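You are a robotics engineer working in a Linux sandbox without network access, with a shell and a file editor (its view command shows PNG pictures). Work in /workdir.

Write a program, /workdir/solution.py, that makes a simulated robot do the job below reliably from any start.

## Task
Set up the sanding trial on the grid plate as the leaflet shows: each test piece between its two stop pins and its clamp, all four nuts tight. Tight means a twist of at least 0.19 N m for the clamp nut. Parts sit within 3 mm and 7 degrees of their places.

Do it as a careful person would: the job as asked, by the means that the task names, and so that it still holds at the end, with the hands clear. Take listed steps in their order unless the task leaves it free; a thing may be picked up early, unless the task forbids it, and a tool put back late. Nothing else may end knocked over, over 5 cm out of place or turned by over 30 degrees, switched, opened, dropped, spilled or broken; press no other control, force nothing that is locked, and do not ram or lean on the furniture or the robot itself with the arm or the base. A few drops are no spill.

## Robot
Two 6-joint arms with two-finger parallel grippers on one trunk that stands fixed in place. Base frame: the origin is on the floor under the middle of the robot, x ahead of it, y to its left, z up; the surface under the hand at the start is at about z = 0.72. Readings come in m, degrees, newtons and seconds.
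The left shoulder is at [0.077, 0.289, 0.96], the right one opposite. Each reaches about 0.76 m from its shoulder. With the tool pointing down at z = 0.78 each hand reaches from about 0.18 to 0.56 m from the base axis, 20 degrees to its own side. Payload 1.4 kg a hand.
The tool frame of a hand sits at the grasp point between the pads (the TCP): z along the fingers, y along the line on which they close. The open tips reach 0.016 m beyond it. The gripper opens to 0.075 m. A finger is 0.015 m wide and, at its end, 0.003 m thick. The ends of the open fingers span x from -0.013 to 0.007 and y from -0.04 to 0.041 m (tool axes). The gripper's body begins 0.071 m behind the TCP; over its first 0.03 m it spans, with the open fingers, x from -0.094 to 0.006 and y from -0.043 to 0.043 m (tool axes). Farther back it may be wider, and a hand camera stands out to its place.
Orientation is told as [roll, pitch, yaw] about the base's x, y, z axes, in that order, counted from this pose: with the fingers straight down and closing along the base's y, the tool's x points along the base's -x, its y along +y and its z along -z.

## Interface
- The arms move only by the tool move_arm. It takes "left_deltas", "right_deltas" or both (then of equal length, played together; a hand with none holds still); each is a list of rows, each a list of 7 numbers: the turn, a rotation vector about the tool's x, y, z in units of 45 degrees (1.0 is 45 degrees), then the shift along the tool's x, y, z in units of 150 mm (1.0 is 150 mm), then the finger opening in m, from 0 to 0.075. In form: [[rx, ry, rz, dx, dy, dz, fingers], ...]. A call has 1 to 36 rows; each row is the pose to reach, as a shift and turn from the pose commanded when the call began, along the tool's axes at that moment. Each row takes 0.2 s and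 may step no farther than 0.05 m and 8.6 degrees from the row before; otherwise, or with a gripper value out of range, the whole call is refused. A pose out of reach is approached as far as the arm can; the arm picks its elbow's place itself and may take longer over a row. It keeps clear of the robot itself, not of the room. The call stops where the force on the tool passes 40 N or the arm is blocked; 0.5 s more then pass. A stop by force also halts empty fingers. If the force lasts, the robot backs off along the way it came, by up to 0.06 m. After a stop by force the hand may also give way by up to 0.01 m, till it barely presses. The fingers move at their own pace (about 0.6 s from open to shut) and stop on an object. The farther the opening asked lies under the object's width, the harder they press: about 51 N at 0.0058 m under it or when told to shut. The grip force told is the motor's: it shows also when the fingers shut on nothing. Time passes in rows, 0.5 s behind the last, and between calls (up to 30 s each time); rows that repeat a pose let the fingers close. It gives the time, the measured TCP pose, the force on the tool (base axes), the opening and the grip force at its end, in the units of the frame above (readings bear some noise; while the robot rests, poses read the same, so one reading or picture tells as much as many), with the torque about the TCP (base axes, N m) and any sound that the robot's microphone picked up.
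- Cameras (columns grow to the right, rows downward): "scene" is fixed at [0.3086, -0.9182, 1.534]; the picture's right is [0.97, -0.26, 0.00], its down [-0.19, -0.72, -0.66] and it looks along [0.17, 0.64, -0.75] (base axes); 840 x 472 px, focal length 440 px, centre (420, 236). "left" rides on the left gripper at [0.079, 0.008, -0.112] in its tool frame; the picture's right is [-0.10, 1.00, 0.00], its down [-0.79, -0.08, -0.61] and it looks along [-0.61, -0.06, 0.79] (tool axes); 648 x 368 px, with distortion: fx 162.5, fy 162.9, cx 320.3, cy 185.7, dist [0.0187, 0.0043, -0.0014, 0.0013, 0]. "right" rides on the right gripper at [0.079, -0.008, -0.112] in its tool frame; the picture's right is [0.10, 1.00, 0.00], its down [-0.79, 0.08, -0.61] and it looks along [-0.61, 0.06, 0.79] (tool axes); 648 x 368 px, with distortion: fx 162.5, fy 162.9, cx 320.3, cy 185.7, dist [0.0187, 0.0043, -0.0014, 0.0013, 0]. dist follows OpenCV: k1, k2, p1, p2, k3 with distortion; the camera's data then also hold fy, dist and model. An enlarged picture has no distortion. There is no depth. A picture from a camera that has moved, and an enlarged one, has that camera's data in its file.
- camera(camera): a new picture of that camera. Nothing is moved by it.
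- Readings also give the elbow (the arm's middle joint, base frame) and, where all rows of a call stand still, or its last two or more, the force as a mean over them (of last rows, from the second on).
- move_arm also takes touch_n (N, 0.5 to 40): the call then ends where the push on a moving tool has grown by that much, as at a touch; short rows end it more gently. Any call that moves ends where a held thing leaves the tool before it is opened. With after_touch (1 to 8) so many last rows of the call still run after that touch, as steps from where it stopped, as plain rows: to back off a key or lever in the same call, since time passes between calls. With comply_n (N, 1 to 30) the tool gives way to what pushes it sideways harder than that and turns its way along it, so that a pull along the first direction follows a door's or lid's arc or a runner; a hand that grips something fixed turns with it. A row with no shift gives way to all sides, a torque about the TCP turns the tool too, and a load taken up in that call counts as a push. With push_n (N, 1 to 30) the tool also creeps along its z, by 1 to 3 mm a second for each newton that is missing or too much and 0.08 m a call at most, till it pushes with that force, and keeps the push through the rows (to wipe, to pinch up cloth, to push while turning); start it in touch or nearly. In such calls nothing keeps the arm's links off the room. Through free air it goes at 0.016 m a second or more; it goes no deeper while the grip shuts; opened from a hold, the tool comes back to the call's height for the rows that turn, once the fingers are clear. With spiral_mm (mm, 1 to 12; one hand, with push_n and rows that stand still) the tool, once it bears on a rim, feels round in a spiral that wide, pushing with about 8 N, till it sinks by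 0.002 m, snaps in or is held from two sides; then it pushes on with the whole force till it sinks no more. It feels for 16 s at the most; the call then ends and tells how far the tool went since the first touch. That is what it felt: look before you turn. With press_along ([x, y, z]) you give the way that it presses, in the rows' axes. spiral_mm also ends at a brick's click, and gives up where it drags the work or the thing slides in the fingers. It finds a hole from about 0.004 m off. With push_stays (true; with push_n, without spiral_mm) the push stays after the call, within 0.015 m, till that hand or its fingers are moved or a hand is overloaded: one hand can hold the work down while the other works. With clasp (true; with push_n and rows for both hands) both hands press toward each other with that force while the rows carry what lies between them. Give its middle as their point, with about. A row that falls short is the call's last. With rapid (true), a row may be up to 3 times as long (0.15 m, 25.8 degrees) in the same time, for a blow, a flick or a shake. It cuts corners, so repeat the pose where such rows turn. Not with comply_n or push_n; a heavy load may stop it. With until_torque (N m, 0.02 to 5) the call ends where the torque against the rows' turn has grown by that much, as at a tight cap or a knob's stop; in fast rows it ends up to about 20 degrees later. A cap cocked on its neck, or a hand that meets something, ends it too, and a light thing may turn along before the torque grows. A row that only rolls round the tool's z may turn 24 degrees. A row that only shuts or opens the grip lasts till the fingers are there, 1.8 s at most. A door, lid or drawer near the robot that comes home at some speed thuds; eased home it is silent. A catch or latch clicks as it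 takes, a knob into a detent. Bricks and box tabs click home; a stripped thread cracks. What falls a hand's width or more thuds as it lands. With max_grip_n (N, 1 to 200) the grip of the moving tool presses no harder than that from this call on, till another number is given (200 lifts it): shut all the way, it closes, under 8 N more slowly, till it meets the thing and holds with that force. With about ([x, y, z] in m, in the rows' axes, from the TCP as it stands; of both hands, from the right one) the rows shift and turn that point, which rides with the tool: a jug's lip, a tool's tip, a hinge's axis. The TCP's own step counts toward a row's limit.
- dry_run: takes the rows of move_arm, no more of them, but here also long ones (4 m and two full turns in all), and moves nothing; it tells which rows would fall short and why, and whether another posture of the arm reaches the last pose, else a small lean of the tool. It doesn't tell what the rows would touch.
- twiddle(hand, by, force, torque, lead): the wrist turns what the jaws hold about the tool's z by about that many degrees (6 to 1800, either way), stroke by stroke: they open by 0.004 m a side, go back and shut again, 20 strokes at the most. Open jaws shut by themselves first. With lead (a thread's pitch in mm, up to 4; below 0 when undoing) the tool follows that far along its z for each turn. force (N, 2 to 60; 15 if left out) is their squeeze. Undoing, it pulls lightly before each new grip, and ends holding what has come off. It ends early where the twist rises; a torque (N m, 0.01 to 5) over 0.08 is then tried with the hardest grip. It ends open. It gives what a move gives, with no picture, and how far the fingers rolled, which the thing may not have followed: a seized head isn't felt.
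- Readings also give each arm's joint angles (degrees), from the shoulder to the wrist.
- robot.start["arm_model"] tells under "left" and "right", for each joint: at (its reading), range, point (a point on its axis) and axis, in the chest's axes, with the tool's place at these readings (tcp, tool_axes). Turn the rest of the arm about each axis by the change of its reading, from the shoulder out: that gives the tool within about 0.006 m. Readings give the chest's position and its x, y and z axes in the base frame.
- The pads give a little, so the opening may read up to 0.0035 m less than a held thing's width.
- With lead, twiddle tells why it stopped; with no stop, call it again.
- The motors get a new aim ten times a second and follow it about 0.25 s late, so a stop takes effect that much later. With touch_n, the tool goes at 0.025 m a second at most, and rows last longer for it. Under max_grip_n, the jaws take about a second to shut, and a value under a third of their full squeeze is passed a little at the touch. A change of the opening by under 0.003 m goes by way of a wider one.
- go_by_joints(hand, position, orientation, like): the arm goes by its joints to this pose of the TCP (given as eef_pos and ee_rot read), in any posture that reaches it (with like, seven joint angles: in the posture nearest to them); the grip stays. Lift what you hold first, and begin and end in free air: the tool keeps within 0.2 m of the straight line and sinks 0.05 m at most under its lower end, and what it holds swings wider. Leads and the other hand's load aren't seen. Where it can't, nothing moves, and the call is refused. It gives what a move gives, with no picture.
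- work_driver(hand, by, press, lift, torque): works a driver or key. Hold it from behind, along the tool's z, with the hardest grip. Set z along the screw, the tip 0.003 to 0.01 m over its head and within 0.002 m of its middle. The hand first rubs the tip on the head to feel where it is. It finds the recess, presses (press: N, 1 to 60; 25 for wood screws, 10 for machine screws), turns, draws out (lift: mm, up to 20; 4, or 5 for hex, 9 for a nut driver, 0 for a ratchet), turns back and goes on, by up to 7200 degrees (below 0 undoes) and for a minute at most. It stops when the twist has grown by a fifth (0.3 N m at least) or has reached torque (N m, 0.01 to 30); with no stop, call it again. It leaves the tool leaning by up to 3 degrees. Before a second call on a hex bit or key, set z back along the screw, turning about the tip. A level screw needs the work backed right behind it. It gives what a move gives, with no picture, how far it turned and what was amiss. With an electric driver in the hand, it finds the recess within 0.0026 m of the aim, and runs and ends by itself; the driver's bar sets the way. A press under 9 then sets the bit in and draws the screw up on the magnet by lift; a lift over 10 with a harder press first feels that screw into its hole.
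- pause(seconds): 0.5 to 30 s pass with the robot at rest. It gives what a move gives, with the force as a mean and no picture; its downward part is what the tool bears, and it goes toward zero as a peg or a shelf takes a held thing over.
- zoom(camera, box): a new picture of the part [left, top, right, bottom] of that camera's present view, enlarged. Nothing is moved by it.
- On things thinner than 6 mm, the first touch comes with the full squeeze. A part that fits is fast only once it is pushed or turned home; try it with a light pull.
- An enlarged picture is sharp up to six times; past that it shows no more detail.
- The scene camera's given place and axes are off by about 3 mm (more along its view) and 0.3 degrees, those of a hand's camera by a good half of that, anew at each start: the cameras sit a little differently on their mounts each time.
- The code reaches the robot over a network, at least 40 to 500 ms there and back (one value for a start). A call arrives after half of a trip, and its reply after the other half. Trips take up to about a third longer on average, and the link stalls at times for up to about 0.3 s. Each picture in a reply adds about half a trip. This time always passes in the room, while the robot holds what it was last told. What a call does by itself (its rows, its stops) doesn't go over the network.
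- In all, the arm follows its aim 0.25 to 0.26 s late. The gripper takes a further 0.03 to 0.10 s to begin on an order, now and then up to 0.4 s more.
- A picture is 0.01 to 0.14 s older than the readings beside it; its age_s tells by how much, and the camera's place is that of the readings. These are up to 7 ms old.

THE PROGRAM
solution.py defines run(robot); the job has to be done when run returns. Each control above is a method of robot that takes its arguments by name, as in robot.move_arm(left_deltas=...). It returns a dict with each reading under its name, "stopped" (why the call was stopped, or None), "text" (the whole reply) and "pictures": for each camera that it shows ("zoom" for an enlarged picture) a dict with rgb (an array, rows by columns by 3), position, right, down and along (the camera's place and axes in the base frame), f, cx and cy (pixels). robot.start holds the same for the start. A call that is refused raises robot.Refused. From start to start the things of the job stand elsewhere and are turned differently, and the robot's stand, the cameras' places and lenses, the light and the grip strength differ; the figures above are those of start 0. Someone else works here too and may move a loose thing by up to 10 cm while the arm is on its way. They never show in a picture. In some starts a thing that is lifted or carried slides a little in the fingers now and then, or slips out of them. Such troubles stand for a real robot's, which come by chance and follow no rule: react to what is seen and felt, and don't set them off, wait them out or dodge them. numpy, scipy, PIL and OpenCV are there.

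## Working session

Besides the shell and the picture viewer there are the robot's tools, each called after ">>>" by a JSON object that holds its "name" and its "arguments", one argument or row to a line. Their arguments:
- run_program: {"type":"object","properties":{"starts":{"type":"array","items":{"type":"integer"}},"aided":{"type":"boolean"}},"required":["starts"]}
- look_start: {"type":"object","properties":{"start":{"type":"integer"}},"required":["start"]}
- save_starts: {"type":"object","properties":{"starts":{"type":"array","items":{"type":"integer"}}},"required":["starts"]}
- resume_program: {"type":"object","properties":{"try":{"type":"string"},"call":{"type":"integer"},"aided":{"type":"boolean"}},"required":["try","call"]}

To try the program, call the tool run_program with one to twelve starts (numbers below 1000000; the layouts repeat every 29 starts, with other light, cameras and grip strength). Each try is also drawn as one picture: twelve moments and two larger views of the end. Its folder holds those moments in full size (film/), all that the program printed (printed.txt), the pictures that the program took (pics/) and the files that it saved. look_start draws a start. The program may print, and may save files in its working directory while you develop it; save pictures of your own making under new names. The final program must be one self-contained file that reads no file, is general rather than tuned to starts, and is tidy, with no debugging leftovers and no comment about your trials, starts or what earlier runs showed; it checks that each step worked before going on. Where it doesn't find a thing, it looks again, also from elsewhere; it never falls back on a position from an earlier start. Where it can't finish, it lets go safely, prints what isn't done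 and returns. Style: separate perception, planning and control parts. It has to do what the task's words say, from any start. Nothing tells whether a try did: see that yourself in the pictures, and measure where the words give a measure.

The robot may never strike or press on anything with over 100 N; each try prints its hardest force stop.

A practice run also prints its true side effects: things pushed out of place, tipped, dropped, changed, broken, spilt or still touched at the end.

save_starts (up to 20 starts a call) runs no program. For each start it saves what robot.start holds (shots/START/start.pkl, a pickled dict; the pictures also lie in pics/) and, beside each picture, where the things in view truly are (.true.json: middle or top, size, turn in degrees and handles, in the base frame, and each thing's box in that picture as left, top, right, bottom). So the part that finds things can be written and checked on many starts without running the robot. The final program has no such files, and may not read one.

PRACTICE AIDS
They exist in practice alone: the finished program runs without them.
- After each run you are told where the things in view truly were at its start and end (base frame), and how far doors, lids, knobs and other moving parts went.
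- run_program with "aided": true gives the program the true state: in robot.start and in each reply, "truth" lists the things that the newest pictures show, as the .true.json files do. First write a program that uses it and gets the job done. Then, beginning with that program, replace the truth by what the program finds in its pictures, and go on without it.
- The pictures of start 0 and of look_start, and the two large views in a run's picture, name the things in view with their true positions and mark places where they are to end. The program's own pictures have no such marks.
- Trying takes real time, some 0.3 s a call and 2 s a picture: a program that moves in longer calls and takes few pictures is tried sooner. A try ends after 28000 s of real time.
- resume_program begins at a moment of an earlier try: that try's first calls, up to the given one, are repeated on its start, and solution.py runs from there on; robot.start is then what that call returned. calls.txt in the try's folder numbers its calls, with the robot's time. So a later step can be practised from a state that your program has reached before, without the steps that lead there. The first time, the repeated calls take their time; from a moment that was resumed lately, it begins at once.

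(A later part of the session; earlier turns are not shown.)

```bash
cd /workdir && ls && wc -l src/*.py && cat build.sh && cat src/1_geometry.py src/2_parts.py
```

```text
build.sh
dev
pics
runs
shots
solution.py
src
src_bak_021
src_bak_027
src_bak_028
src_bak_031
src_bak_033
src_bak_035
start0
   111 src/1_geometry.py
   141 src/2_parts.py
   622 src/3_perception.py
   401 src/4_planning.py
   290 src/5_control.py
   523 src/6_job.py
  2088 total
#!/bin/bash
# build.sh [experiment] -> development build; build.sh resume RUN CALL; build.sh final -> the clean program
cd /workdir
if [ "$1" = final ]; then cat src/[1-9]_*.py | grep -v '^ *dbg(' | grep -v ': dbg(' > solution.py
elif [ "$1" = resume ]; then cat src/[1-9]_*.py ${4:+dev/$4.py} dev/recorder.py | sed "s|^RESUME = None|RESUME = ('$(ls -d /workdir/runs/$2*)', $3)|" > solution.py
elif [ -n "$1" ]; then cat src/[1-9]_*.py dev/$1.py dev/recorder.py > solution.py
else cat src/[1-9]_*.py dev/recorder.py > solution.py; fi
python3 -m py_compile solution.py && rm -rf __pycache__
"""Sets up the sanding trial on the grid plate.

All places are kept in the plate's frame: the origin is the middle hole of row 1, x runs
from the studs to the holes, y to the left and z up from the plate's face. The joint
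readings only tell roughly where a hand is, so each hand camera keeps measuring its own
pose against the plate, and every grasp and every fit is lined up by sight.
"""
import copy
import itertools
from dataclasses import dataclass, replace

import cv2
import numpy as np
from scipy.spatial.transform import Rotation

MM = 0.001
DEG = np.pi / 180


# ======================================================================================
# Geometry
# ======================================================================================

def rot(vector):
    return cv2.Rodrigues(np.asarray(vector, float))[0]


def rotvec(matrix):
    return Rotation.from_matrix(matrix[:3, :3]).as_rotvec()


def frame(position=(0, 0, 0), axes=np.eye(3)):
    pose = np.eye(4)
    pose[:3, :3], pose[:3, 3] = axes, position
    return pose


def level(x, y, z, yaw=0.0):
    return frame((x, y, z), rot((0, 0, yaw)))


def inv(pose):
    return frame(-pose[:3, :3].T @ pose[:3, 3], pose[:3, :3].T)


def apply(pose, points):
    return np.asarray(points, float) @ pose[:3, :3].T + pose[:3, 3]


def shifted(pose, x=0.0, y=0.0, z=0.0):
    return frame((x, y, z)) @ pose


def slid(pose, eye, height):
    """A pose moved along the line of sight to a height."""
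    ray = (pose - eye)[:3, 3]
    return shifted(pose, *ray * (height - pose[2, 3]) / ray[2])


def nudge(twist, pivot):
    """The motion that turns by twist[3:] about the pivot and then shifts by twist[:3]."""
    turn = rot(twist[3:6])
    return frame(pivot + twist[:3] - turn @ pivot, turn)


def twist_between(start, end, pivot):
    motion = end @ inv(start)
    return np.r_[apply(motion, pivot) - pivot, rotvec(motion)]


def twist_map(pose, pivot):
    """Turns small motions along and about a pose's own axes into twists about the pivot."""
    axes = pose[:3, :3]
    lever = np.cross(axes.T, pivot - pose[:3, 3]).T
    return np.block([[axes, lever], [np.zeros((3, 3)), axes]])


def distance(a, b):
    return np.linalg.norm(a[:2, 3] - b[:2, 3])


def yaw_of(pose):
    return np.arctan2(-pose[0, 1], pose[1, 1])


def lean_of(pose):
    return np.arccos(np.clip(pose[2, 2], -1, 1))


def wrap(angle, period=2 * np.pi):
    return (angle + period / 2) % period - period / 2


def tool_axes(yaw, tilt):
    """Fingers down with the camera behind them, tilted tips forward and turned by yaw."""
    return rot((0, 0, yaw)) @ rot((0, -tilt, 0)) @ np.diag([-1.0, 1.0, -1.0])


def prism(outline, bottom, top):
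    return np.array([(x, y, z) for z in (bottom, top) for x, y in outline]) * MM


def box(length, width, bottom, top):
    return prism([(i * length / 2, j * width / 2) for i in (-1, 1) for j in (-1, 1)], bottom, top)


def cylinder(diameter, bottom, top):
    turns = np.arange(32) * np.pi / 16
    return prism(np.c_[np.cos(turns), np.sin(turns)] * diameter / 2, bottom, top)


# ======================================================================================
# The parts, and where the leaflet puts them
# ======================================================================================

@dataclass(frozen=True, eq=False)
class Kind:
    """A sort of part: convex solids in its own frame, and how to tell it and to hold it."""
    name: str
    colour: str
    solids: tuple
    symmetry: float = 0.0      # smallest turn that leaves it looking the same; 0 if round
    holds: tuple = ()          # a point between the pads, the line on which they close and the width, in mm
    mass: float = 0.03
    faces: tuple = ()          # further outlines that show, each with the colour inside it
    leans: tuple = (0,)        # the angles, in degrees, at which it can rest on a level

    @property
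    def vivid(self):
        return self.colour not in ("black", "grey")

    @property
    def corners(self):
        return np.concatenate(self.solids)

    @property
    def size(self):
        return np.ptp(self.corners, axis=0)

    @property
    def middle(self):
        return self.corners.min(0) + self.size / 2

    def resting(self, axes=np.eye(3)):
        """Its pose when it touches a level, so turned, with its middle over the origin."""
        return frame((*-(axes @ self.middle)[:2], -(self.corners @ axes[2]).min()), axes)

    @property
    def rests(self):
        return [self.resting(rot((0, lean * DEG, 0))) for lean in self.leans]


@dataclass(eq=False)
class Thing:
    kind: Kind
    pose: np.ndarray
    score: float = 1.0         # how well it matched when it was last seen
    seated: bool = False       # whether its stem is out of sight in a hole
    askew: bool = False        # whether it has fallen so that it leans or lies on something

    @property
    def solids(self):
        return [apply(self.pose, solid) for solid in self.kind.solids[:1 if self.seated else None]]

    @property
    def corners(self):
        return np.concatenate(self.solids)

    @property
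    def middle(self):
        return apply(self.pose, self.kind.middle)

    @property
    def upright(self):
        return lean_of(self.pose) < 20 * DEG and not self.askew

    @property
    def needs_righting(self):
        """Whether it has to be laid flat first, since no exact hold on it can be had."""
        return self.askew and self.kind.symmetry > 0

    @property
    def symmetry(self):
        return self.kind.symmetry or (0.0 if abs(self.pose[2, 2]) > 0.94 else 2 * np.pi)

    def turned_from(self, pose):
        return wrap(yaw_of(self.pose) - yaw_of(pose), self.symmetry) if self.symmetry else 0.0


def test_piece(name, colour, length, mass):
    holds = [((0, 0, 13), (0, 1, 0), 50), ((0, 0, 13), (1, 0, 0), length)]
    bevelled = np.r_[box(length, 48.4, 0.8, 27.2), box(length - 1.6, 50, 0.8, 27.2), box(length - 1.6, 48.4, 0, 28)]
    return Kind(name + " test piece", colour, (bevelled,), np.pi, tuple(hold for hold in holds if hold[2] < 70), mass)


def round_holds(height, width):
    return tuple(((0, 0, height), (np.cos(a), np.sin(a), 0), width) for a in np.arange(0, 180, 15) * DEG)


BEECH = test_piece("beech", "wood", 132, 0.13)
PRIMED = test_piece("primed", "grey", 100, 0.15)
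BRASS = test_piece("brass", "yellow", 36, 0.42)
LACQUERED = test_piece("lacquered", "red", 68, 0.1)
PIN = Kind("stop pin", "black", (np.r_[cylinder(12.9, 0, 15.2), cylinder(11.4, 0, 16)],
                                 np.r_[cylinder(7.9, -10, 0), cylinder(4.5, -12, 0)]),
           holds=round_holds(9.5, 13), leans=(90,))
CLAMP_OUTLINE = [(-14.9, -10.8), (23.8, -17.8), (32.6, -17.8), (32.6, 17.8), (23.8, 17.8), (-14.9, 10.8)]
CLAMP = Kind("clamp", "blue", (prism(CLAMP_OUTLINE, 0, 10),), 2 * np.pi,
             (((-7, 0, 6), (0, 1, 0), 27), ((3, 0, 6), (0, 1, 0), 31), ((26, 0, 6), (0, 1, 0), 36),
              ((9.5, 0, 6), (1, 0, 0), 49)), 0.06,
             ((prism(CLAMP_OUTLINE, 10, 10), "blue"), (cylinder(9, 9.4, 9.4), "not blue")))
NUT = Kind("nut", "black", (np.r_[cylinder(25, 4.8, 15), cylinder(23.5, 4.8, 15.6)], cylinder(16, 0, 4.8)),
           holds=round_holds(9.5, 25), leans=(0, 47, 90))
RACK = Kind("pin rack", "wood", (box(80, 160, 0, 21),), np.pi)
RACK_SEATS = [level(x * MM, y * MM, RACK.size[2]) for x in (-20, 20) for y in (60, 20, -20, -60)]

TABLE_HEIGHT = 0.72
TABLE = -16 * MM
PITCH = 32 * MM
PLATE_NEAR, PLATE_FAR, PLATE_SIDE = -110.2 * MM, 118.2 * MM, 184.4 * MM
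PLATE = Kind("grid plate", "steel", (box(228.4, 368.8, -16, 0) + (4 * MM, 0, 0),))
HOLES = np.array([(row * PITCH, column * PITCH, -0.6 * MM) for row in range(4) for column in range(-5, 6)])
LETTERS = np.array([(-98.1, 116.3, 0), (-97.8, 21, 0), (-97.8, -74.6, 0), (-98.1, -171.4, 0)]) * MM
STUD = Kind("stud", "steel", (cylinder(8, 0, 20),))
STUD_X = -77.9 * MM

# Each station's letter, its middle line, the row of its pins and its test piece.
STATIONS = (("A", 4.5 * PITCH, 4, BEECH), ("B", 1.5 * PITCH, 3, PRIMED),
            ("C", -1.5 * PITCH, 1, BRASS), ("D", -4.5 * PITCH, 2, LACQUERED))
PIECES = tuple(piece for *_, piece in STATIONS)
STUD_FEET = np.array([(STUD_X, y, 0) for _, y, _, _ in STATIONS])


@dataclass(frozen=True, eq=False)
class Step:
    letter: str
    kind: Kind
    place: np.ndarray


def leaflet_steps():
    """All that is to be done, in the leaflet's order."""
    pins, pieces, clamps, nuts = [], [], [], []
    for letter, y, row, piece in STATIONS:
        x = (row - 1) * PITCH
        pins += [Step(letter, PIN, level(x, y + side * PITCH / 2, 0)) for side in (1, -1)]
        pieces.append(Step(letter, piece, level(x - (PIN.size[0] + piece.size[0]) / 2, y, 0)))
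        clamps.append(Step(letter, CLAMP, level(STUD_X, y, 0)))
        nuts.append(Step(letter, NUT, level(STUD_X, y, CLAMP.size[2])))
    return pins + pieces + clamps + nuts
```

```bash
cd /workdir && sed -n 1,420p src/3_perception.py
```

```text
# ======================================================================================
# Perception
# ======================================================================================

# Weights on the logarithms of red, green and blue that make a colour stand out; any one of several may do.
CONTRAST = {
    "shade": [(-0.33, -0.34, -0.33)], "black": [(0.2, -1.3, 0.1), (0.1, 0, -1.1), (-0.9, 0, 0)],
    "blue": [(-1, 0, 1)], "not blue": [(1, 0, -1)], "red": [(1, -1, 0)], "yellow": [(0.5, 0.5, -1)],
    "wood": [(1, 0, -1)], "grey": [(1, -2, 1), (-0.4, -0.5, -0.4)], "steel": [(1.5, -1, 0.5)],
}


FINGER = np.array([(-55, -60, 21), (-13, -28, 7.3), (15.5, -6, 2.3)])     # z, front edge and thickness in mm


def finger_solids(opening):
    """Both fingers, each as two convex solids in the tool's frame."""
    solids = []
    for side in (-1, 1):
        cuts = [np.array([(x, side * (opening / 2 / MM + y), z) for x in (6, front) for y in (0, thick)]) * MM
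                for z, front, thick in FINGER]
        solids += [np.r_[cuts[0], cuts[1]], np.r_[cuts[1], cuts[2]]]
    return solids


def colour_cast(rgb):
    """The gains that undo a camera's tint, taken from the green of the table."""
    pixels = cv2.GaussianBlur(rgb, (0, 0), 1.5).reshape(-1, 3).astype(np.float32) + 1
    green = pixels[(2 * pixels[:, 1] > 1.12 * (pixels[:, 0] + pixels[:, 2])) & (pixels[:, 1] > pixels[:, 0])
                   & (pixels[:, 1] > 50)]
    if len(green) < 1000:
        return np.ones(3, np.float32)
    return (np.array([0.79, 1.0, 0.87]) / np.median(green / green[:, 1:2], axis=0)).astype(np.float32)


class View:
    """One picture, with the pose of its camera and the part of it that the gripper hides."""

    def __init__(self, picture, gains):
        self.log = np.log(picture["rgb"].astype(np.float32) * gains + 6)
        self.focal = np.array([picture["f"], picture.get("fy", picture["f"])])
        self.centre = np.array([picture["cx"], picture["cy"]])
        self.lens = picture.get("dist")
        left, _, right = np.linalg.svd(np.stack([picture[k] for k in ("right", "down", "along")], 1))
        self.pose = frame(picture["position"], left @ right)
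        self.hidden = np.zeros(self.log.shape[:2], np.uint8)
        self._colours = None

    def pixels(self, points):
        seen = apply(inv(self.pose), points)
        depth = np.maximum(seen[..., 2], 1e-3)
        x, y = seen[..., 0] / depth, seen[..., 1] / depth
        if self.lens is not None:
            k1, k2, p1, p2, k3 = self.lens
            r2 = np.minimum(x * x + y * y, 12)
            gain = 1 + r2 * (k1 + r2 * (k2 + r2 * k3))
            x, y = (x * gain + 2 * p1 * x * y + p2 * (r2 + 2 * x * x),
                    y * gain + 2 * p2 * x * y + p1 * (r2 + 2 * y * y))
        return np.stack([x, y], -1) * self.focal + self.centre - 0.5

    def on_level(self, pixel, height):
        """Where the ray through a pixel meets a level, or None."""
        flat = (np.asarray(pixel, float) + 0.5 - self.centre) / self.focal
        if self.lens is not None:
            flat = cv2.undistortPoints(flat.reshape(1, 1, 2), np.eye(3), np.asarray(self.lens, float)).ravel()
        ray = self.pose[:3, :3] @ np.r_[flat, 1]
        if ray[2] > -0.15 * np.linalg.norm(ray):
            return None
        return self.pose[:3, 3] + ray * (height - self.pose[2, 3]) / ray[2]

    def scale(self, point):
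        """Pixels to a metre at a point."""
        return self.focal[0] / max(apply(inv(self.pose), point)[2], 0.02)

    def covers(self, pixels):
        return ((pixels >= 0) & (pixels <= np.array(self.hidden.shape[::-1]) - 1)).all(-1)

    def sample(self, pixels, colour):
        """A colour's contrasts at a grid of pixels; NaN where the picture shows nothing."""
        grid = np.clip(pixels, -1e4, 1e4).astype(np.float32)
        values = cv2.remap(self.log, grid, None, cv2.INTER_LINEAR) @ np.array(CONTRAST[colour], np.float32).T
        hidden = cv2.remap(self.hidden, grid, None, cv2.INTER_NEAREST)
        return np.where((self.covers(pixels) & (hidden == 0))[..., None], values, np.nan)

    def at(self, points, image):
        """An image's values where a grid of points shows in this picture, and zero where it does not."""
        pixels = np.clip(self.pixels(points), -1e4, 1e4).astype(np.float32)
        return cv2.remap(np.float32(image * (self.hidden == 0)), pixels, None, cv2.INTER_LINEAR)

    def silhouette(self, solids, origin=(0, 0), shape=None):
        mask = np.zeros(self.hidden.shape if shape is None else shape, np.uint8)
        for solid in solids:
            corners = np.clip(self.pixels(solid) - origin, -5000, 5000)
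            cv2.fillConvexPoly(mask, cv2.convexHull(np.round(corners * 16).astype(np.int32)), 1, shift=4)
        return mask

    def hide(self, solids, margin=1.0 * MM):
        width = 2 * int(np.ceil(margin * self.focal[0] / 0.14)) + 1
        self.hidden |= cv2.dilate(self.silhouette(solids), np.ones((width, width), np.uint8))

    def without(self, things):
        """The same picture with these things hidden too."""
        self.colours()
        view = copy.copy(self)
        view.hidden = self.hidden.copy()
        view.hide([solid for thing in things for solid in thing.solids
                   if apply(inv(self.pose), solid)[:, 2].min() > 0.01])
        return view

    def colours(self):
        """A mask of each colour that the job's things have, and of the table's green."""
        if self._colours is None:
            log = cv2.GaussianBlur(self.log, (0, 0), 0.7)
            red, blue, light = log[..., 0] - log[..., 1], log[..., 2] - log[..., 1], log.mean(-1)
            green = (red + blue < -0.19) & (red < -0.07)
            usual = np.median(light[(self.hidden == 0) & (light > np.percentile(light, 30))])
            yellow = (cv2.dilate(np.uint8((blue < -0.75) & (red < 0.55)), np.ones((5, 5))) > 0) & (blue < -0.5)
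            vivid = {"blue": blue - red > 0.38, "red": (red > 0.55) & (blue > -0.4), "yellow": yellow,
                     "wood": (red > 0.1) & (blue < -0.22) & ~yellow}
            plain = ~np.any(list(vivid.values()), axis=0)
            black = (light < usual - 0.72) | (~green & plain & (light < usual - 0.5))
            self._colours = dict(vivid, green=green, black=black & ~vivid["blue"] & ~vivid["red"],
                                 grey=plain & ~green)
        return self._colours


@dataclass
class Marks:
    """Model points, and how far each was seen from its place along a direction in the picture."""
    points: np.ndarray
    pixels: np.ndarray
    normals: np.ndarray
    noise: np.ndarray
    is_edge: np.ndarray
    sought: int = 0

    @staticmethod
    def join(parts):
        names = ("points", "pixels", "normals", "noise", "is_edge")
        return Marks(*(np.concatenate([getattr(p, n) for p in parts]) for n in names), sum(p.sought for p in parts))


def edge_marks(view, points, normals, colour, reach):
    """Looks along each outward normal for the place where the colour's contrast falls off."""
    if not len(points):
        return Marks(np.zeros((0, 3)), np.zeros((0, 2)), np.zeros((0, 2)), np.zeros(0), np.zeros(0))
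    reach = int(np.ceil(reach))
    start = view.pixels(points)
    steps = np.arange(-reach - 2, reach + 3)
    line = start[:, None] + steps[:, None] * normals[:, None]
    along = normals[:, None, ::-1] * (1, -1)
    profile = np.mean([view.sample(line + side * along, colour) for side in (-1, 0, 1)], axis=0)
    drop = (profile[:, :-4] + 2 * profile[:, 1:-3] - 2 * profile[:, 3:-1] - profile[:, 4:]).max(-1) / 3
    visible = np.isfinite(drop[:, reach - 1:reach + 2]).all(1)
    liking = np.nan_to_num(drop, nan=-9) * (1 - 0.4 * (steps[2:-2] / reach) ** 2)
    best = np.clip(liking.argmax(1), 1, 2 * reach - 1)
    before, peak, after = (drop[np.arange(len(points)), best + k] for k in (-1, 0, 1))
    good = visible & (peak > 0.1) & (peak >= before) & (peak >= after)
    offset = best - reach + 0.5 * (before - after) / (before - 2 * peak + after - 1e-9)
    count = good.sum()
    noise = (0.45 + 0.06 * reach) * np.sqrt(max(1, count / 80))
    return Marks(points[good], (start + offset[:, None] * normals)[good], normals[good],
                 np.full(count, noise), np.ones(count), visible.sum())


def outline_marks(view, solids, colour, reach):
    """Edge marks along the joint silhouette of convex solids."""
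    hulls = []
    for solid in solids:
        pixels = view.pixels(solid)
        hulls.append(cv2.convexHull(pixels.astype(np.float32), returnPoints=False).ravel())
    points, normals = [np.zeros((0, 3))], [np.zeros((0, 2))]
    for solid, hull in zip(solids, hulls):
        corners = np.r_[solid[hull], solid[hull[:1]]]
        lengths = np.linalg.norm(np.diff(view.pixels(corners), axis=0), axis=1) + 1e-9
        ends = np.cumsum(lengths)
        places = np.linspace(0, ends[-1], int(np.clip(ends[-1] / 3, 16, 160)), endpoint=False)
        side = np.searchsorted(ends, places, side="right")
        run = corners[side + 1] - corners[side]
        found = corners[side + 1] - run * ((ends[side] - places) / lengths[side])[:, None]
        pixels = view.pixels(found)
        tangent = view.pixels(found + 0.01 * run) - pixels
        outward = tangent[:, ::-1] * (1, -1) / (np.linalg.norm(tangent, axis=1)[:, None] + 1e-12)
        free = np.ones(len(found), bool)
        for other, other_hull in zip(solids, hulls):
            if other is not solid:
                contour = view.pixels(other[other_hull]).astype(np.float32)
                free &= [cv2.pointPolygonTest(contour, tuple(p), False) < 0 for p in pixels + 2 * outward]
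        points.append(found[free])
        normals.append(outward[free])
    return edge_marks(view, np.concatenate(points), np.concatenate(normals), colour, reach)


def spot_marks(view, points, seen, blur):
    """Marks for points that were found again in both directions."""
    points, seen = np.reshape(points, (-1, 3)), np.reshape(seen, (-1, 3))
    noise = np.array([np.hypot(0.25, blur * view.scale(p)) for p in points])
    return Marks(np.tile(points, (2, 1)), np.tile(view.pixels(seen), (2, 1)), np.repeat(np.eye(2), len(points), 0),
                 np.tile(noise, 2), np.zeros(2 * len(points)))


def flat_patch(view, pose, centre, half, step):
    """The brightness of a square of the plate's face, as if seen from straight above."""
    line = np.arange(-half, half + 1) * step
    grid = np.stack([*np.meshgrid(line, line, indexing="ij"), np.zeros((len(line),) * 2)], -1)
    return np.exp(-view.sample(view.pixels(apply(pose, centre + grid)), "shade")[..., 0]), grid


def hole_marks(view, pose, reach):
    step, half = 0.5 * MM, 14
    slack = int(np.ceil(reach / step))
    line = np.arange(-half, half + 1) * step
    template = np.clip((np.hypot(*np.meshgrid(line, line)) - 3.7 * MM) / MM, 0, 1).astype(np.float32)
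    holes, seen = [], []
    for hole in HOLES[view.covers(view.pixels(apply(pose, HOLES)))]:
        patch, _ = flat_patch(view, pose, hole, half + slack, step)
        if np.isnan(patch[slack:-slack, slack:-slack]).any():
            continue
        face = np.nanmedian(patch)
        match = cv2.matchTemplate(np.fmin(patch, face).astype(np.float32), template, cv2.TM_CCOEFF_NORMED)
        i, j = np.unravel_index(match.argmax(), match.shape)
        if match[i, j] > 0.62 and 0 < i < 2 * slack and 0 < j < 2 * slack:
            peak = [0.5 * (a - c) / (a - 2 * b + c - 1e-9) for a, b, c in (match[i - 1:i + 2, j], match[i, j - 1:j + 2])]
            holes.append(hole)
            seen.append(hole + np.array([i + peak[0] - slack, j + peak[1] - slack, 0]) * step)
    return spot_marks(view, apply(pose, np.reshape(holes, (-1, 3))), apply(pose, np.reshape(seen, (-1, 3))),
                      0.15 * MM + 0.03 * reach)


def letter_marks(view, pose):
    letters, seen = [], []
    for letter in LETTERS:
        patch, grid = flat_patch(view, pose, letter, 24, 0.4 * MM)
        if np.isfinite(patch).all():
            ink = np.clip((0.8 - patch / np.median(patch)) / 0.3, 0, 1)
            if 80 < ink.sum() < 700 and ink.sum() - ink[2:-2, 2:-2].sum() < 2:
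                letters.append(letter)
                seen.append(letter + np.average(grid.reshape(-1, 3), axis=0, weights=ink.ravel()))
    return spot_marks(view, apply(pose, np.reshape(letters, (-1, 3))), apply(pose, np.reshape(seen, (-1, 3))),
                      0.4 * MM)


def rim_marks(view, pose, reach):
    """Edge marks along the four edges of the plate's face."""
    corners = apply(pose, [(PLATE_NEAR, -PLATE_SIDE, 0), (PLATE_FAR, -PLATE_SIDE, 0),
                           (PLATE_FAR, PLATE_SIDE, 0), (PLATE_NEAR, PLATE_SIDE, 0)])
    runs = np.repeat(np.roll(corners, -1, 0) - corners, 40, 0)
    points = np.repeat(corners, 40, 0) + runs * np.tile(np.linspace(0.03, 0.97, 40), 4)[:, None]
    tangent = view.pixels(points + 0.002 * runs) - view.pixels(points)
    normals = tangent[:, ::-1] * (-1, 1) / (np.linalg.norm(tangent, axis=1)[:, None] + 1e-12)
    marks = edge_marks(view, points, normals, "steel", max(2, reach * view.scale(pose[:3, 3])))
    marks.noise *= 2
    return marks


@dataclass
class Fit:
    """How a model has to be moved, about a pivot, to match a picture."""
    twist: np.ndarray
    spread: np.ndarray
    edges: float        # share of the visible outline that matches
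    spots: int          # holes and letters that match


def fit_model(view, measure, reaches, prior, pivot):
    """Moves a model until the marks from measure(motion, reach) agree with it, within a prior spread."""
    weight = np.zeros((7, 7))
    weight[:6, :6], weight[6, 6] = np.linalg.inv(prior), 1 / 0.4 ** 2
    state = np.zeros(7)             # the twist, and how much wider than life the edges look
    for reach in reaches:
        motion = nudge(state, pivot)
        marks = measure(motion, reach)
        points = apply(inv(motion), marks.points)

        def misses(x):
            gaps = ((view.pixels(apply(nudge(x, pivot), points)) - marks.pixels) * marks.normals).sum(1)
            return gaps + x[6] * marks.is_edge

        for tolerance in (8, 4, 2, 1.5, 1.5):
            miss = misses(state)
            slopes = np.stack([(misses(state + 1e-5 * e) - miss) / 1e-5 for e in np.eye(7)], 1)
            trust = 1 / (marks.noise ** 2 + (miss / tolerance) ** 2) / (1 + (miss / (3 * tolerance * marks.noise)) ** 2)
            information = slopes.T @ (slopes * trust[:, None]) + weight
            state = state - np.linalg.solve(information, slopes.T @ (trust * miss) + weight @ state)
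    allowed = np.where(marks.is_edge, 0.3 * MM * view.scale(pivot), 2 * marks.noise)
    close = np.abs(misses(state)) < np.clip(allowed, 1.5, np.where(marks.is_edge, 2.2, np.inf))
    return Fit(state[:6], np.linalg.inv(information)[:6, :6],
               (close * marks.is_edge).sum() / max(marks.sought, 12), int((close * (1 - marks.is_edge)).sum()) // 2)


def fit_plate(view, things, clamps, prior, pivot):
    """Fits the plate, as far as it shows between the things, and the clamps that sit on its studs."""
    view = view.without([thing for thing in things if thing not in clamps])
    face = view.without(clamps)
    outlines = [apply(shifted(clamp.pose, *min((stud - clamp.pose[:3, 3] for stud in STUD_FEET), key=np.linalg.norm)), solid)
                for clamp in clamps for solid in (CLAMP.solids[0], CLAMP.faces[0][0])
                if distance(clamp.pose, view.pose) < 0.2]
    doubt = np.sqrt(np.trace((twist_map(frame(pivot), np.zeros(3)) @ prior @ twist_map(frame(pivot), np.zeros(3)).T)[:2, :2]))

    def measure(pose, reach):
        marks = [rim_marks(face, pose, reach)]
        if reach < 13 * MM:
            marks.append(hole_marks(face, pose, reach))
            for solid in outlines:
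                marks.append(outline_marks(view, [apply(pose, solid)], "blue", max(2, reach * view.scale(solid[0]))))
                marks[-1].noise *= 3
        if reach < 3 * MM:
            marks.append(letter_marks(face, pose))
        return Marks.join(marks)

    reaches = [r * MM for r in (50, 30, 16) if doubt > r * MM / 3] + [np.clip(4 * doubt, 6 * MM, 12 * MM), 2.5 * MM]
    fits = [fit_model(view, measure, reaches[first:], prior, pivot) for first in range(len(reaches) - 1)]
    return max(fits, key=lambda fit: fit.spots + 10 * fit.edges)


def fit_solids(view, groups, reach, prior, pivot):
    """Fits groups of (solids, colour) that move as one, starting from up to reach off."""
    def measure(motion, pixels):
        return Marks.join([outline_marks(view, [apply(motion, s) for s in solids], colour, pixels)
                           for solids, colour in groups])

    first = max(4.0, reach * view.scale(groups[0][0][0].mean(0)))
    return fit_model(view, measure, np.geomspace(first, 3, 4), prior, pivot)


def find_plate(view):
    """How well the picture shows the plate, a grey rectangle on green, and its rough pose in the view's frame."""
    step = 6 * MM
    xs, ys = np.arange(0.1, 0.8, step), np.arange(-0.8, 0.5, step)
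    height = TABLE_HEIGHT - TABLE
    colours = view.colours()
    votes = view.at(np.stack(np.meshgrid(xs, ys, height, indexing="ij"), -1)[:, :, 0],
                    (colours["grey"] & ~colours["black"]) * 1.0 - colours["green"])
    x, y = np.meshgrid(*[np.arange(-42, 43) * step] * 2, indexing="ij")
    best, pose = 0.0, None
    for yaw in np.arange(-45, 46, 3) * DEG:
        u, v = x * np.cos(yaw) + y * np.sin(yaw), y * np.cos(yaw) - x * np.sin(yaw)
        outside = np.maximum(np.maximum(PLATE_NEAR - u, u - PLATE_FAR), np.abs(v) - PLATE_SIDE)
        shape = (outside < 0) / (outside < 0).sum() - ((outside > 0) & (outside < 0.02)) / ((outside > 0) & (outside < 0.02)).sum()
        match = cv2.filter2D(votes, -1, shape.astype(np.float32), borderType=cv2.BORDER_CONSTANT)[xs < 0.6]
        i, j = np.unravel_index(match.argmax(), match.shape)
        if match[i, j] > best:
            best, pose = match[i, j], level(xs[i], ys[j], height, yaw)
    return best, pose


def surface_at(points):
    x, y = points[..., 0], points[..., 1]
    return np.where((PLATE_NEAR < x) & (x < PLATE_FAR) & (np.abs(y) < PLATE_SIDE), 0.0, TABLE)


def colour_mask(view, kind):
    """The pixels that may belong to a kind of part. Glare makes black look grey, which counts off the plate."""
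    colours = view.colours()
    if kind is RACK:
        return colours["wood"] | colours["black"]
    if kind.vivid:
        return colours[kind.colour]
    x, y = np.meshgrid(np.linspace(PLATE_NEAR, PLATE_FAR, 9), np.linspace(-PLATE_SIDE, PLATE_SIDE, 13))
    points = np.array([(*spot, z) for spot in zip(x.ravel(), y.ravel()) for z in (TABLE, 0)])
    points = points[apply(inv(view.pose), points)[:, 2] > 0.02]
    on_plate = cv2.dilate(view.silhouette([points] if len(points) else []), np.ones((5, 5), np.uint8)) > 0
    return (colours["black"] & (kind.colour == "black")) | (colours["grey"] & ~on_plate)


def landing(view, pixel, height):
    """Where the ray through a pixel comes down to a height over the plate, else over the table."""
    spot = view.on_level(pixel, height)
    return spot if spot is None or surface_at(spot) > TABLE else view.on_level(pixel, height + TABLE)


def find_things(view, kind):
    """Everything in a picture that has the colour and the silhouette of an upright part of a kind."""
    rest = kind.resting()
    mask = (colour_mask(view, kind) & (view.hidden == 0)).astype(np.uint8)
    votes = ((2.0 * mask - 1) * (view.hidden == 0)).astype(np.float32)
    solids = [apply(rest, solid) for solid in kind.solids]
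    middle = np.concatenate(solids).mean(0)
    count, labels, stats, centres = cv2.connectedComponentsWithStats(mask)
    found = []
    for blob in range(1, count):
        spot = landing(view, centres[blob], middle[2]) if stats[blob, 4] >= 12 else None
        if spot is None or np.linalg.norm(spot[:2]) > 0.8:
            continue
        here = []
        for yaw in np.arange(0, max(kind.symmetry, 1e-3), 7.5 * DEG):
            pose = level(*spot, yaw) @ frame(-middle)
            placed = [apply(pose, solid) for solid in solids]
            pixels = view.pixels(np.concatenate(placed))
            area = cv2.contourArea(cv2.convexHull(pixels.astype(np.float32)))
            if not 0.4 < stats[blob, 4] / max(area, 1) < 4.5 or area > 60000:
                continue
            border = int(max(2, 0.1 * np.sqrt(area)))
            origin = np.floor(pixels.min(0)) - border
            shape = (np.ceil(pixels.max(0)) + border - origin + 1).astype(int)
            inner = view.silhouette(placed, origin, shape[::-1])
            ring = cv2.dilate(inner, np.ones((2 * border + 1,) * 2, np.uint8)) - inner
            template = (0.6 * inner / inner.sum() - 0.4 * ring / ring.sum()).astype(np.float32)
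            play = (np.maximum(stats[blob, 2:4] - shape, 0) // 2 + 3 * border).astype(int)
            window = cv2.warpAffine(votes, np.c_[np.eye(2), play - origin], tuple(shape + 2 * play), flags=cv2.INTER_NEAREST)
            match = cv2.matchTemplate(window, template, cv2.TM_CCORR)
            for i, j in np.argwhere((match > 0.55) & (match == cv2.dilate(match, np.ones((9, 9))))):
                moved = view.on_level(centres[blob] + (j, i) - play, spot[2])
                if moved is not None:
                    here.append(Thing(kind, shifted(pose, *(moved - spot)) @ rest, float(match[i, j])))
        found += here
    return distinct(found)


def same_place(a, b):
    return np.linalg.norm((a.middle - b.middle)[:2]) < 0.65 * a.kind.size[:2].min()


def distinct(things):
    """The best of the things that stand in the same place."""
    kept = []
    for thing in sorted(things, key=lambda t: -t.score):
        if not any(same_place(thing, other) for other in kept):
            kept.append(thing)
    return kept
```

```bash
cd /workdir && sed -n 420,622p src/3_perception.py
```

```text
    return kept


def colour_share(view, thing):
    """How much of a thing's silhouette has its colour; None if the picture shows too little of it."""
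    blends_in = thing.kind.colour == "grey" and surface_at(thing.corners).max() > TABLE
    if blends_in or not view.covers(view.pixels(thing.corners)).all():
        return None
    inside = view.silhouette(thing.solids[:1]) > 0
    shown = inside & (view.hidden == 0)
    if shown.sum() < max(20, 0.6 * inside.sum()):
        return None
    return colour_mask(view, thing.kind)[shown].mean()


def refine(view, thing, spread, reach, axes=np.eye(3)):
    """A thing fitted to its outline in a picture; spread holds its doubt in mm and degrees along the axes."""
    turn = np.kron(np.eye(2), axes)
    prior = turn @ np.diag((np.array(spread) * np.repeat([MM, DEG], 3)) ** 2) @ turn.T
    outlines = [thing.solids] + [thing.solids[:1]] * (thing.kind is PIN and not thing.seated)
    faces = [([apply(thing.pose, face)], colour) for face, colour in thing.kind.faces]
    fit = fit_solids(view, [(solids, thing.kind.colour) for solids in outlines] + faces, reach, prior, thing.middle)
    return replace(thing, pose=nudge(fit.twist, thing.middle) @ thing.pose, score=fit.edges)


def refine_resting(view, thing, reach, height_doubt=1.0):
    lean, turn = 2 if thing.askew else 0.1, 8 if thing.symmetry else 0.01
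    return refine(view, thing, (reach / MM, reach / MM, height_doubt, lean, lean, turn), reach)


class Search:
    """Looks in several pictures at once for a thing that may lie anyhow."""
    COMPASS = np.array([np.cos(np.arange(24) * 15 * DEG), np.sin(np.arange(24) * 15 * DEG)])

    def __init__(self, views, kind, known):
        self.kind, self.corners = kind, kind.corners[::1 + len(kind.corners) // 90]
        self.random = np.random.default_rng(0)
        alike = [thing for thing in known if thing.kind.colour == kind.colour or not (thing.kind.vivid or kind.vivid)]
        self.views = []
        for view in views:
            mask = view.colours()["grey"] if kind.colour == "grey" else colour_mask(view, kind)
            if kind.vivid:
                tinged = cv2.GaussianBlur(view.log, (0, 0), 0.7) @ CONTRAST[kind.colour][0] > 0.35
                mask = mask | (tinged & (view.without(known).hidden == 0))
            self.views.append((view.without(alike), np.float32(mask)))

    def _corners_at(self, poses):
        return self.corners @ poses[:, :3, :3].swapaxes(1, 2) + poses[:, None, :3, 3]

    def scores(self, poses, gap=2.0):
        """How much of the outline at each pose has the thing's colour a gap of pixels inside, and another outside."""
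        matched, shown = 0.0, 0.3
        for view, mask in self.views:
            pixels = view.pixels(self._corners_at(poses))
            hull = np.take_along_axis(pixels, (pixels @ self.COMPASS).argmax(1)[..., None], 1)
            runs = np.repeat(np.roll(hull, -1, 1) - hull, 4, 1)
            lengths = np.linalg.norm(runs, axis=-1) + 1e-9
            points = np.repeat(hull, 4, 1) + runs * np.tile([0.1, 0.37, 0.63, 0.9], 24)[:, None]
            outward = gap * runs[..., ::-1] * (1, -1) / lengths[..., None]
            inner, outer = (np.float32(np.clip(points + side * outward, -1e4, 1e4)) for side in (-1, 1))
            drop = (view.sample(inner, self.kind.colour) - view.sample(outer, self.kind.colour)).max(-1)
            inside, outside = (cv2.remap(mask, grid, None, cv2.INTER_LINEAR) for grid in (inner, outer))
            edge = np.clip(np.nan_to_num(drop) / 0.3, 0, 1) * (1 - 0.7 * outside * self.kind.vivid)
            weights = np.isfinite(drop) * lengths / lengths.sum(1, keepdims=True)
            matched, shown = matched + (weights * inside * (0.25 + 0.75 * edge)).sum(1), shown + weights.sum(1)
        return matched / shown * (poses[:, 2, 2] > -0.1)

    def _shaken(self, poses, size, askew):
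        """The poses moved at random, and then set on the table or the plate or, if askew, kept from sinking in."""
        twists = self.random.normal(size=(len(poses), 6)) * self.random.uniform(0, size, (len(poses), 1))
        twists *= (1, 1, askew, askew, askew, 1)
        turns = Rotation.from_rotvec(3 * twists[:, 3:] / self.kind.size.max()).as_matrix()
        middles = poses[:, :3, :3] @ self.kind.middle + poses[:, :3, 3] + twists[:, :3]
        poses = poses.copy()
        poses[:, :3, :3] = turns @ poses[:, :3, :3]
        poses[:, :3, 3] = middles - poses[:, :3, :3] @ self.kind.middle
        corners = self._corners_at(poses)
        sunk = ((surface_at(corners) if askew else surface_at(middles[:, None])) - corners[..., 2]).max(1)
        poses[:, 2, 3] += np.maximum(sunk - 2 * MM, 0) if askew else sunk
        return poses

    def _climb(self, poses, askew):
        poses = self._shaken(poses, 5 * MM, askew)
        scores = self.scores(poses)
        for count, size in zip(np.geomspace(200, 4, 40).astype(int), np.geomspace(12 * MM, 1.5 * MM, 40)):
            poses = poses[np.argsort(-scores)[:count]]
            young = self._shaken(np.repeat(poses, 1000 // count, 0), size, askew)
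            family = np.concatenate([poses[:, None], young.reshape(count, -1, 4, 4)], 1)
            merits = self.scores(family.reshape(-1, 4, 4), np.clip(size / (3 * MM), 1, 2.5)).reshape(count, -1)
            poses, scores = family[np.arange(count), merits.argmax(1)], merits.max(1)
        best = poses[scores.argmax()]
        return Thing(self.kind, best, float(self.scores(best[None])[0]), askew=askew)

    def over(self, spots):
        """The likeliest thing near these spots that rests on a level, and the likeliest that lies askew."""
        points = spots[:, None] + np.array([0, 0, 0.015]) * np.arange(0.5, 4)[:, None]
        coloured = np.sum([view.at(points, mask) for view, mask in self.views], 0)
        points = points[coloured > max(0.5, 0.6 * coloured.max())]
        if not len(points):
            return []
        starts = np.tile(np.eye(4), (2, 8000, 1, 1))
        yaws = Rotation.from_rotvec(self.random.uniform(0, 2 * np.pi, (8000, 1)) * (0, 0, 1)).as_matrix()
        starts[..., :3, :3] = yaws @ self.random.choice(self.kind.rests, 8000)[:, :3, :3]
        starts[1, ::2, :3, :3] = Rotation.random(4000, self.random).as_matrix()
        starts[..., :3, 3] = self.random.choice(points, 8000) - starts[..., :3, :3] @ self.kind.middle
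        return [self._climb(starts[0], False), self._climb(starts[1], True)]


CELL = 10 * MM


class Bench:
    """What is known to lie where."""

    def __init__(self):
        self.plate = Thing(PLATE, np.eye(4))
        self.studs = [Thing(STUD, frame(foot)) for foot in STUD_FEET]
        self.placed, self.loose = [], []
        self.spots = np.stack(np.meshgrid(np.arange(-0.3, 0.4, CELL), np.arange(-0.6, 0.6, CELL), TABLE), -1)[:, :, 0]
        self.bare = np.zeros(self.spots.shape[:2], bool)  # the spots where the table itself has been seen
        self.covered = self.bare.copy()                   # those where something else has been seen

    def of_kind(self, kind):
        return [thing for thing in self.loose if thing.kind is kind]

    def around(self, thing=None):
        return [other for other in [self.plate] + self.studs + self.placed + self.loose if other is not thing]

    def leaflet_height(self, points):
        """How high the leaflet is at these points: it is what rises, leaning back, behind the plate."""
        board = np.uint8(self.covered & ~self.bare & (self.spots[..., 0] > PLATE_FAR + 0.03))
        heights = TABLE + 1.7 * CELL * np.cumsum(cv2.morphologyEx(board, cv2.MORPH_OPEN, np.ones((21, 5))), axis=1)
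        column, row = np.moveaxis(np.round((points - self.spots[0, 0])[..., :2] / CELL).astype(int), -1, 0)
        return heights[np.clip(row, 0, heights.shape[0] - 1), np.clip(column, 0, heights.shape[1] - 1)]

    def on_table(self, thing):
        """Whether a thing lies on the plate or amid bare table, unlike a drawing on the leaflet."""
        near = np.linalg.norm((self.spots - thing.middle)[..., :2], axis=-1) < thing.kind.size.max() / 2 + 0.06
        return surface_at(thing.middle) > TABLE or self.bare[near].sum() > 0.15 * near.sum()

    def clear_view(self, view, thing):
        """The view without the things that may cover a thing or run together with it."""
        eye = view.pose[:3, 3]
        nearer = np.linalg.norm(thing.middle - eye)
        return view.without([other for other in self.studs + self.placed + self.loose
                             if other.kind is not RACK and not (other.kind is thing.kind and same_place(thing, other))
                             and other.corners[:, 2].max() > thing.middle[2]
                             and (other.kind.colour == thing.kind.colour or np.linalg.norm(other.middle - eye) < nearer)])

    def notice(self, view, kinds):
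        """Brings the list of loose things up to date with a wide picture."""
        eye = view.pose[:3, 3]
        sight = 0.12 + 0.9 * (eye[2] - TABLE)

        def near(thing):
            return distance(view.pose, thing.pose) < sight

        votes = view.at(self.spots, np.where(view.colours()["green"], 1, -1))
        ranges = np.linalg.norm((self.spots - eye)[..., :2], axis=-1)
        self.bare |= (votes > 0.5) & (ranges < 1.3 * sight)
        self.covered |= (votes < -0.5) & (ranges < 1.6 * sight)
        for thing in [t for t in self.loose if near(t)]:
            share = colour_share(self.clear_view(view, thing), thing)
            if share is not None and share < 0.35:
                self.loose.remove(thing)
        for kind in kinds:
            for thing in filter(near, self._sightings(view, kind)):
                if not self.on_table(thing) or any(other.kind is kind and same_place(thing, other) for other in self.placed):
                    continue
                thing = refine_resting(self.clear_view(view, thing), thing, 5 * MM, 0.3)
                if thing.score > (0.6 if kind.vivid else 0.72):
                    self._enter(thing)

    def search(self, views, kind, point, radius):
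        """A thing of a kind that is not yet known, however it lies near a point, or None."""
        near = np.linalg.norm((self.spots - point)[..., :2], axis=-1) < radius
        open_ground = cv2.dilate(np.uint8(self.bare), np.ones((7, 7))) | (surface_at(self.spots) > TABLE)
        found = Search(views, kind, self.studs + self.placed + self.loose).over(self.spots[near & (open_ground > 0)])
        dbg("   search", kind.name, *[x for t in found for x in (np.round(t.middle / MM), round(lean_of(t.pose) / DEG), round(t.score, 2))])
        found = [thing for thing in found if thing.score > 0.7 * len(views) / (len(views) + 0.3) and self.on_table(thing)]
        return max(found, key=lambda thing: thing.score - 0.06 * thing.askew, default=None)

    def _sightings(self, view, kind):
        if kind is not PIN:
            return find_things(view.without(self.placed), kind)
        seated = [Thing(PIN, rack.pose @ seat, seated=True) for rack in self.of_kind(RACK) for seat in RACK_SEATS]
        return [pin for pin in seated if (colour_share(view, pin) or 0) > 0.7]

    def _enter(self, thing):
        rivals = [other for other in self.loose if (same_place(thing, other) or same_place(other, thing))
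                  and {thing.kind, other.kind} != {PIN, RACK}]
        known = [other for other in rivals if other.kind is thing.kind]
        if not all(other.upright for other in rivals):
            return
        if known:
            old = known[0]
            spare = yaw_of(thing.pose) - yaw_of(old.pose) - thing.turned_from(old.pose)
            old.pose, old.score, old.seated = nudge(np.r_[np.zeros(5), -spare], thing.middle) @ thing.pose, thing.score, thing.seated
        elif all((other.kind.vivid, other.score) < (thing.kind.vivid, thing.score) for other in rivals):
            self.loose = [other for other in self.loose if other not in rivals]
            self.loose.append(thing)
```

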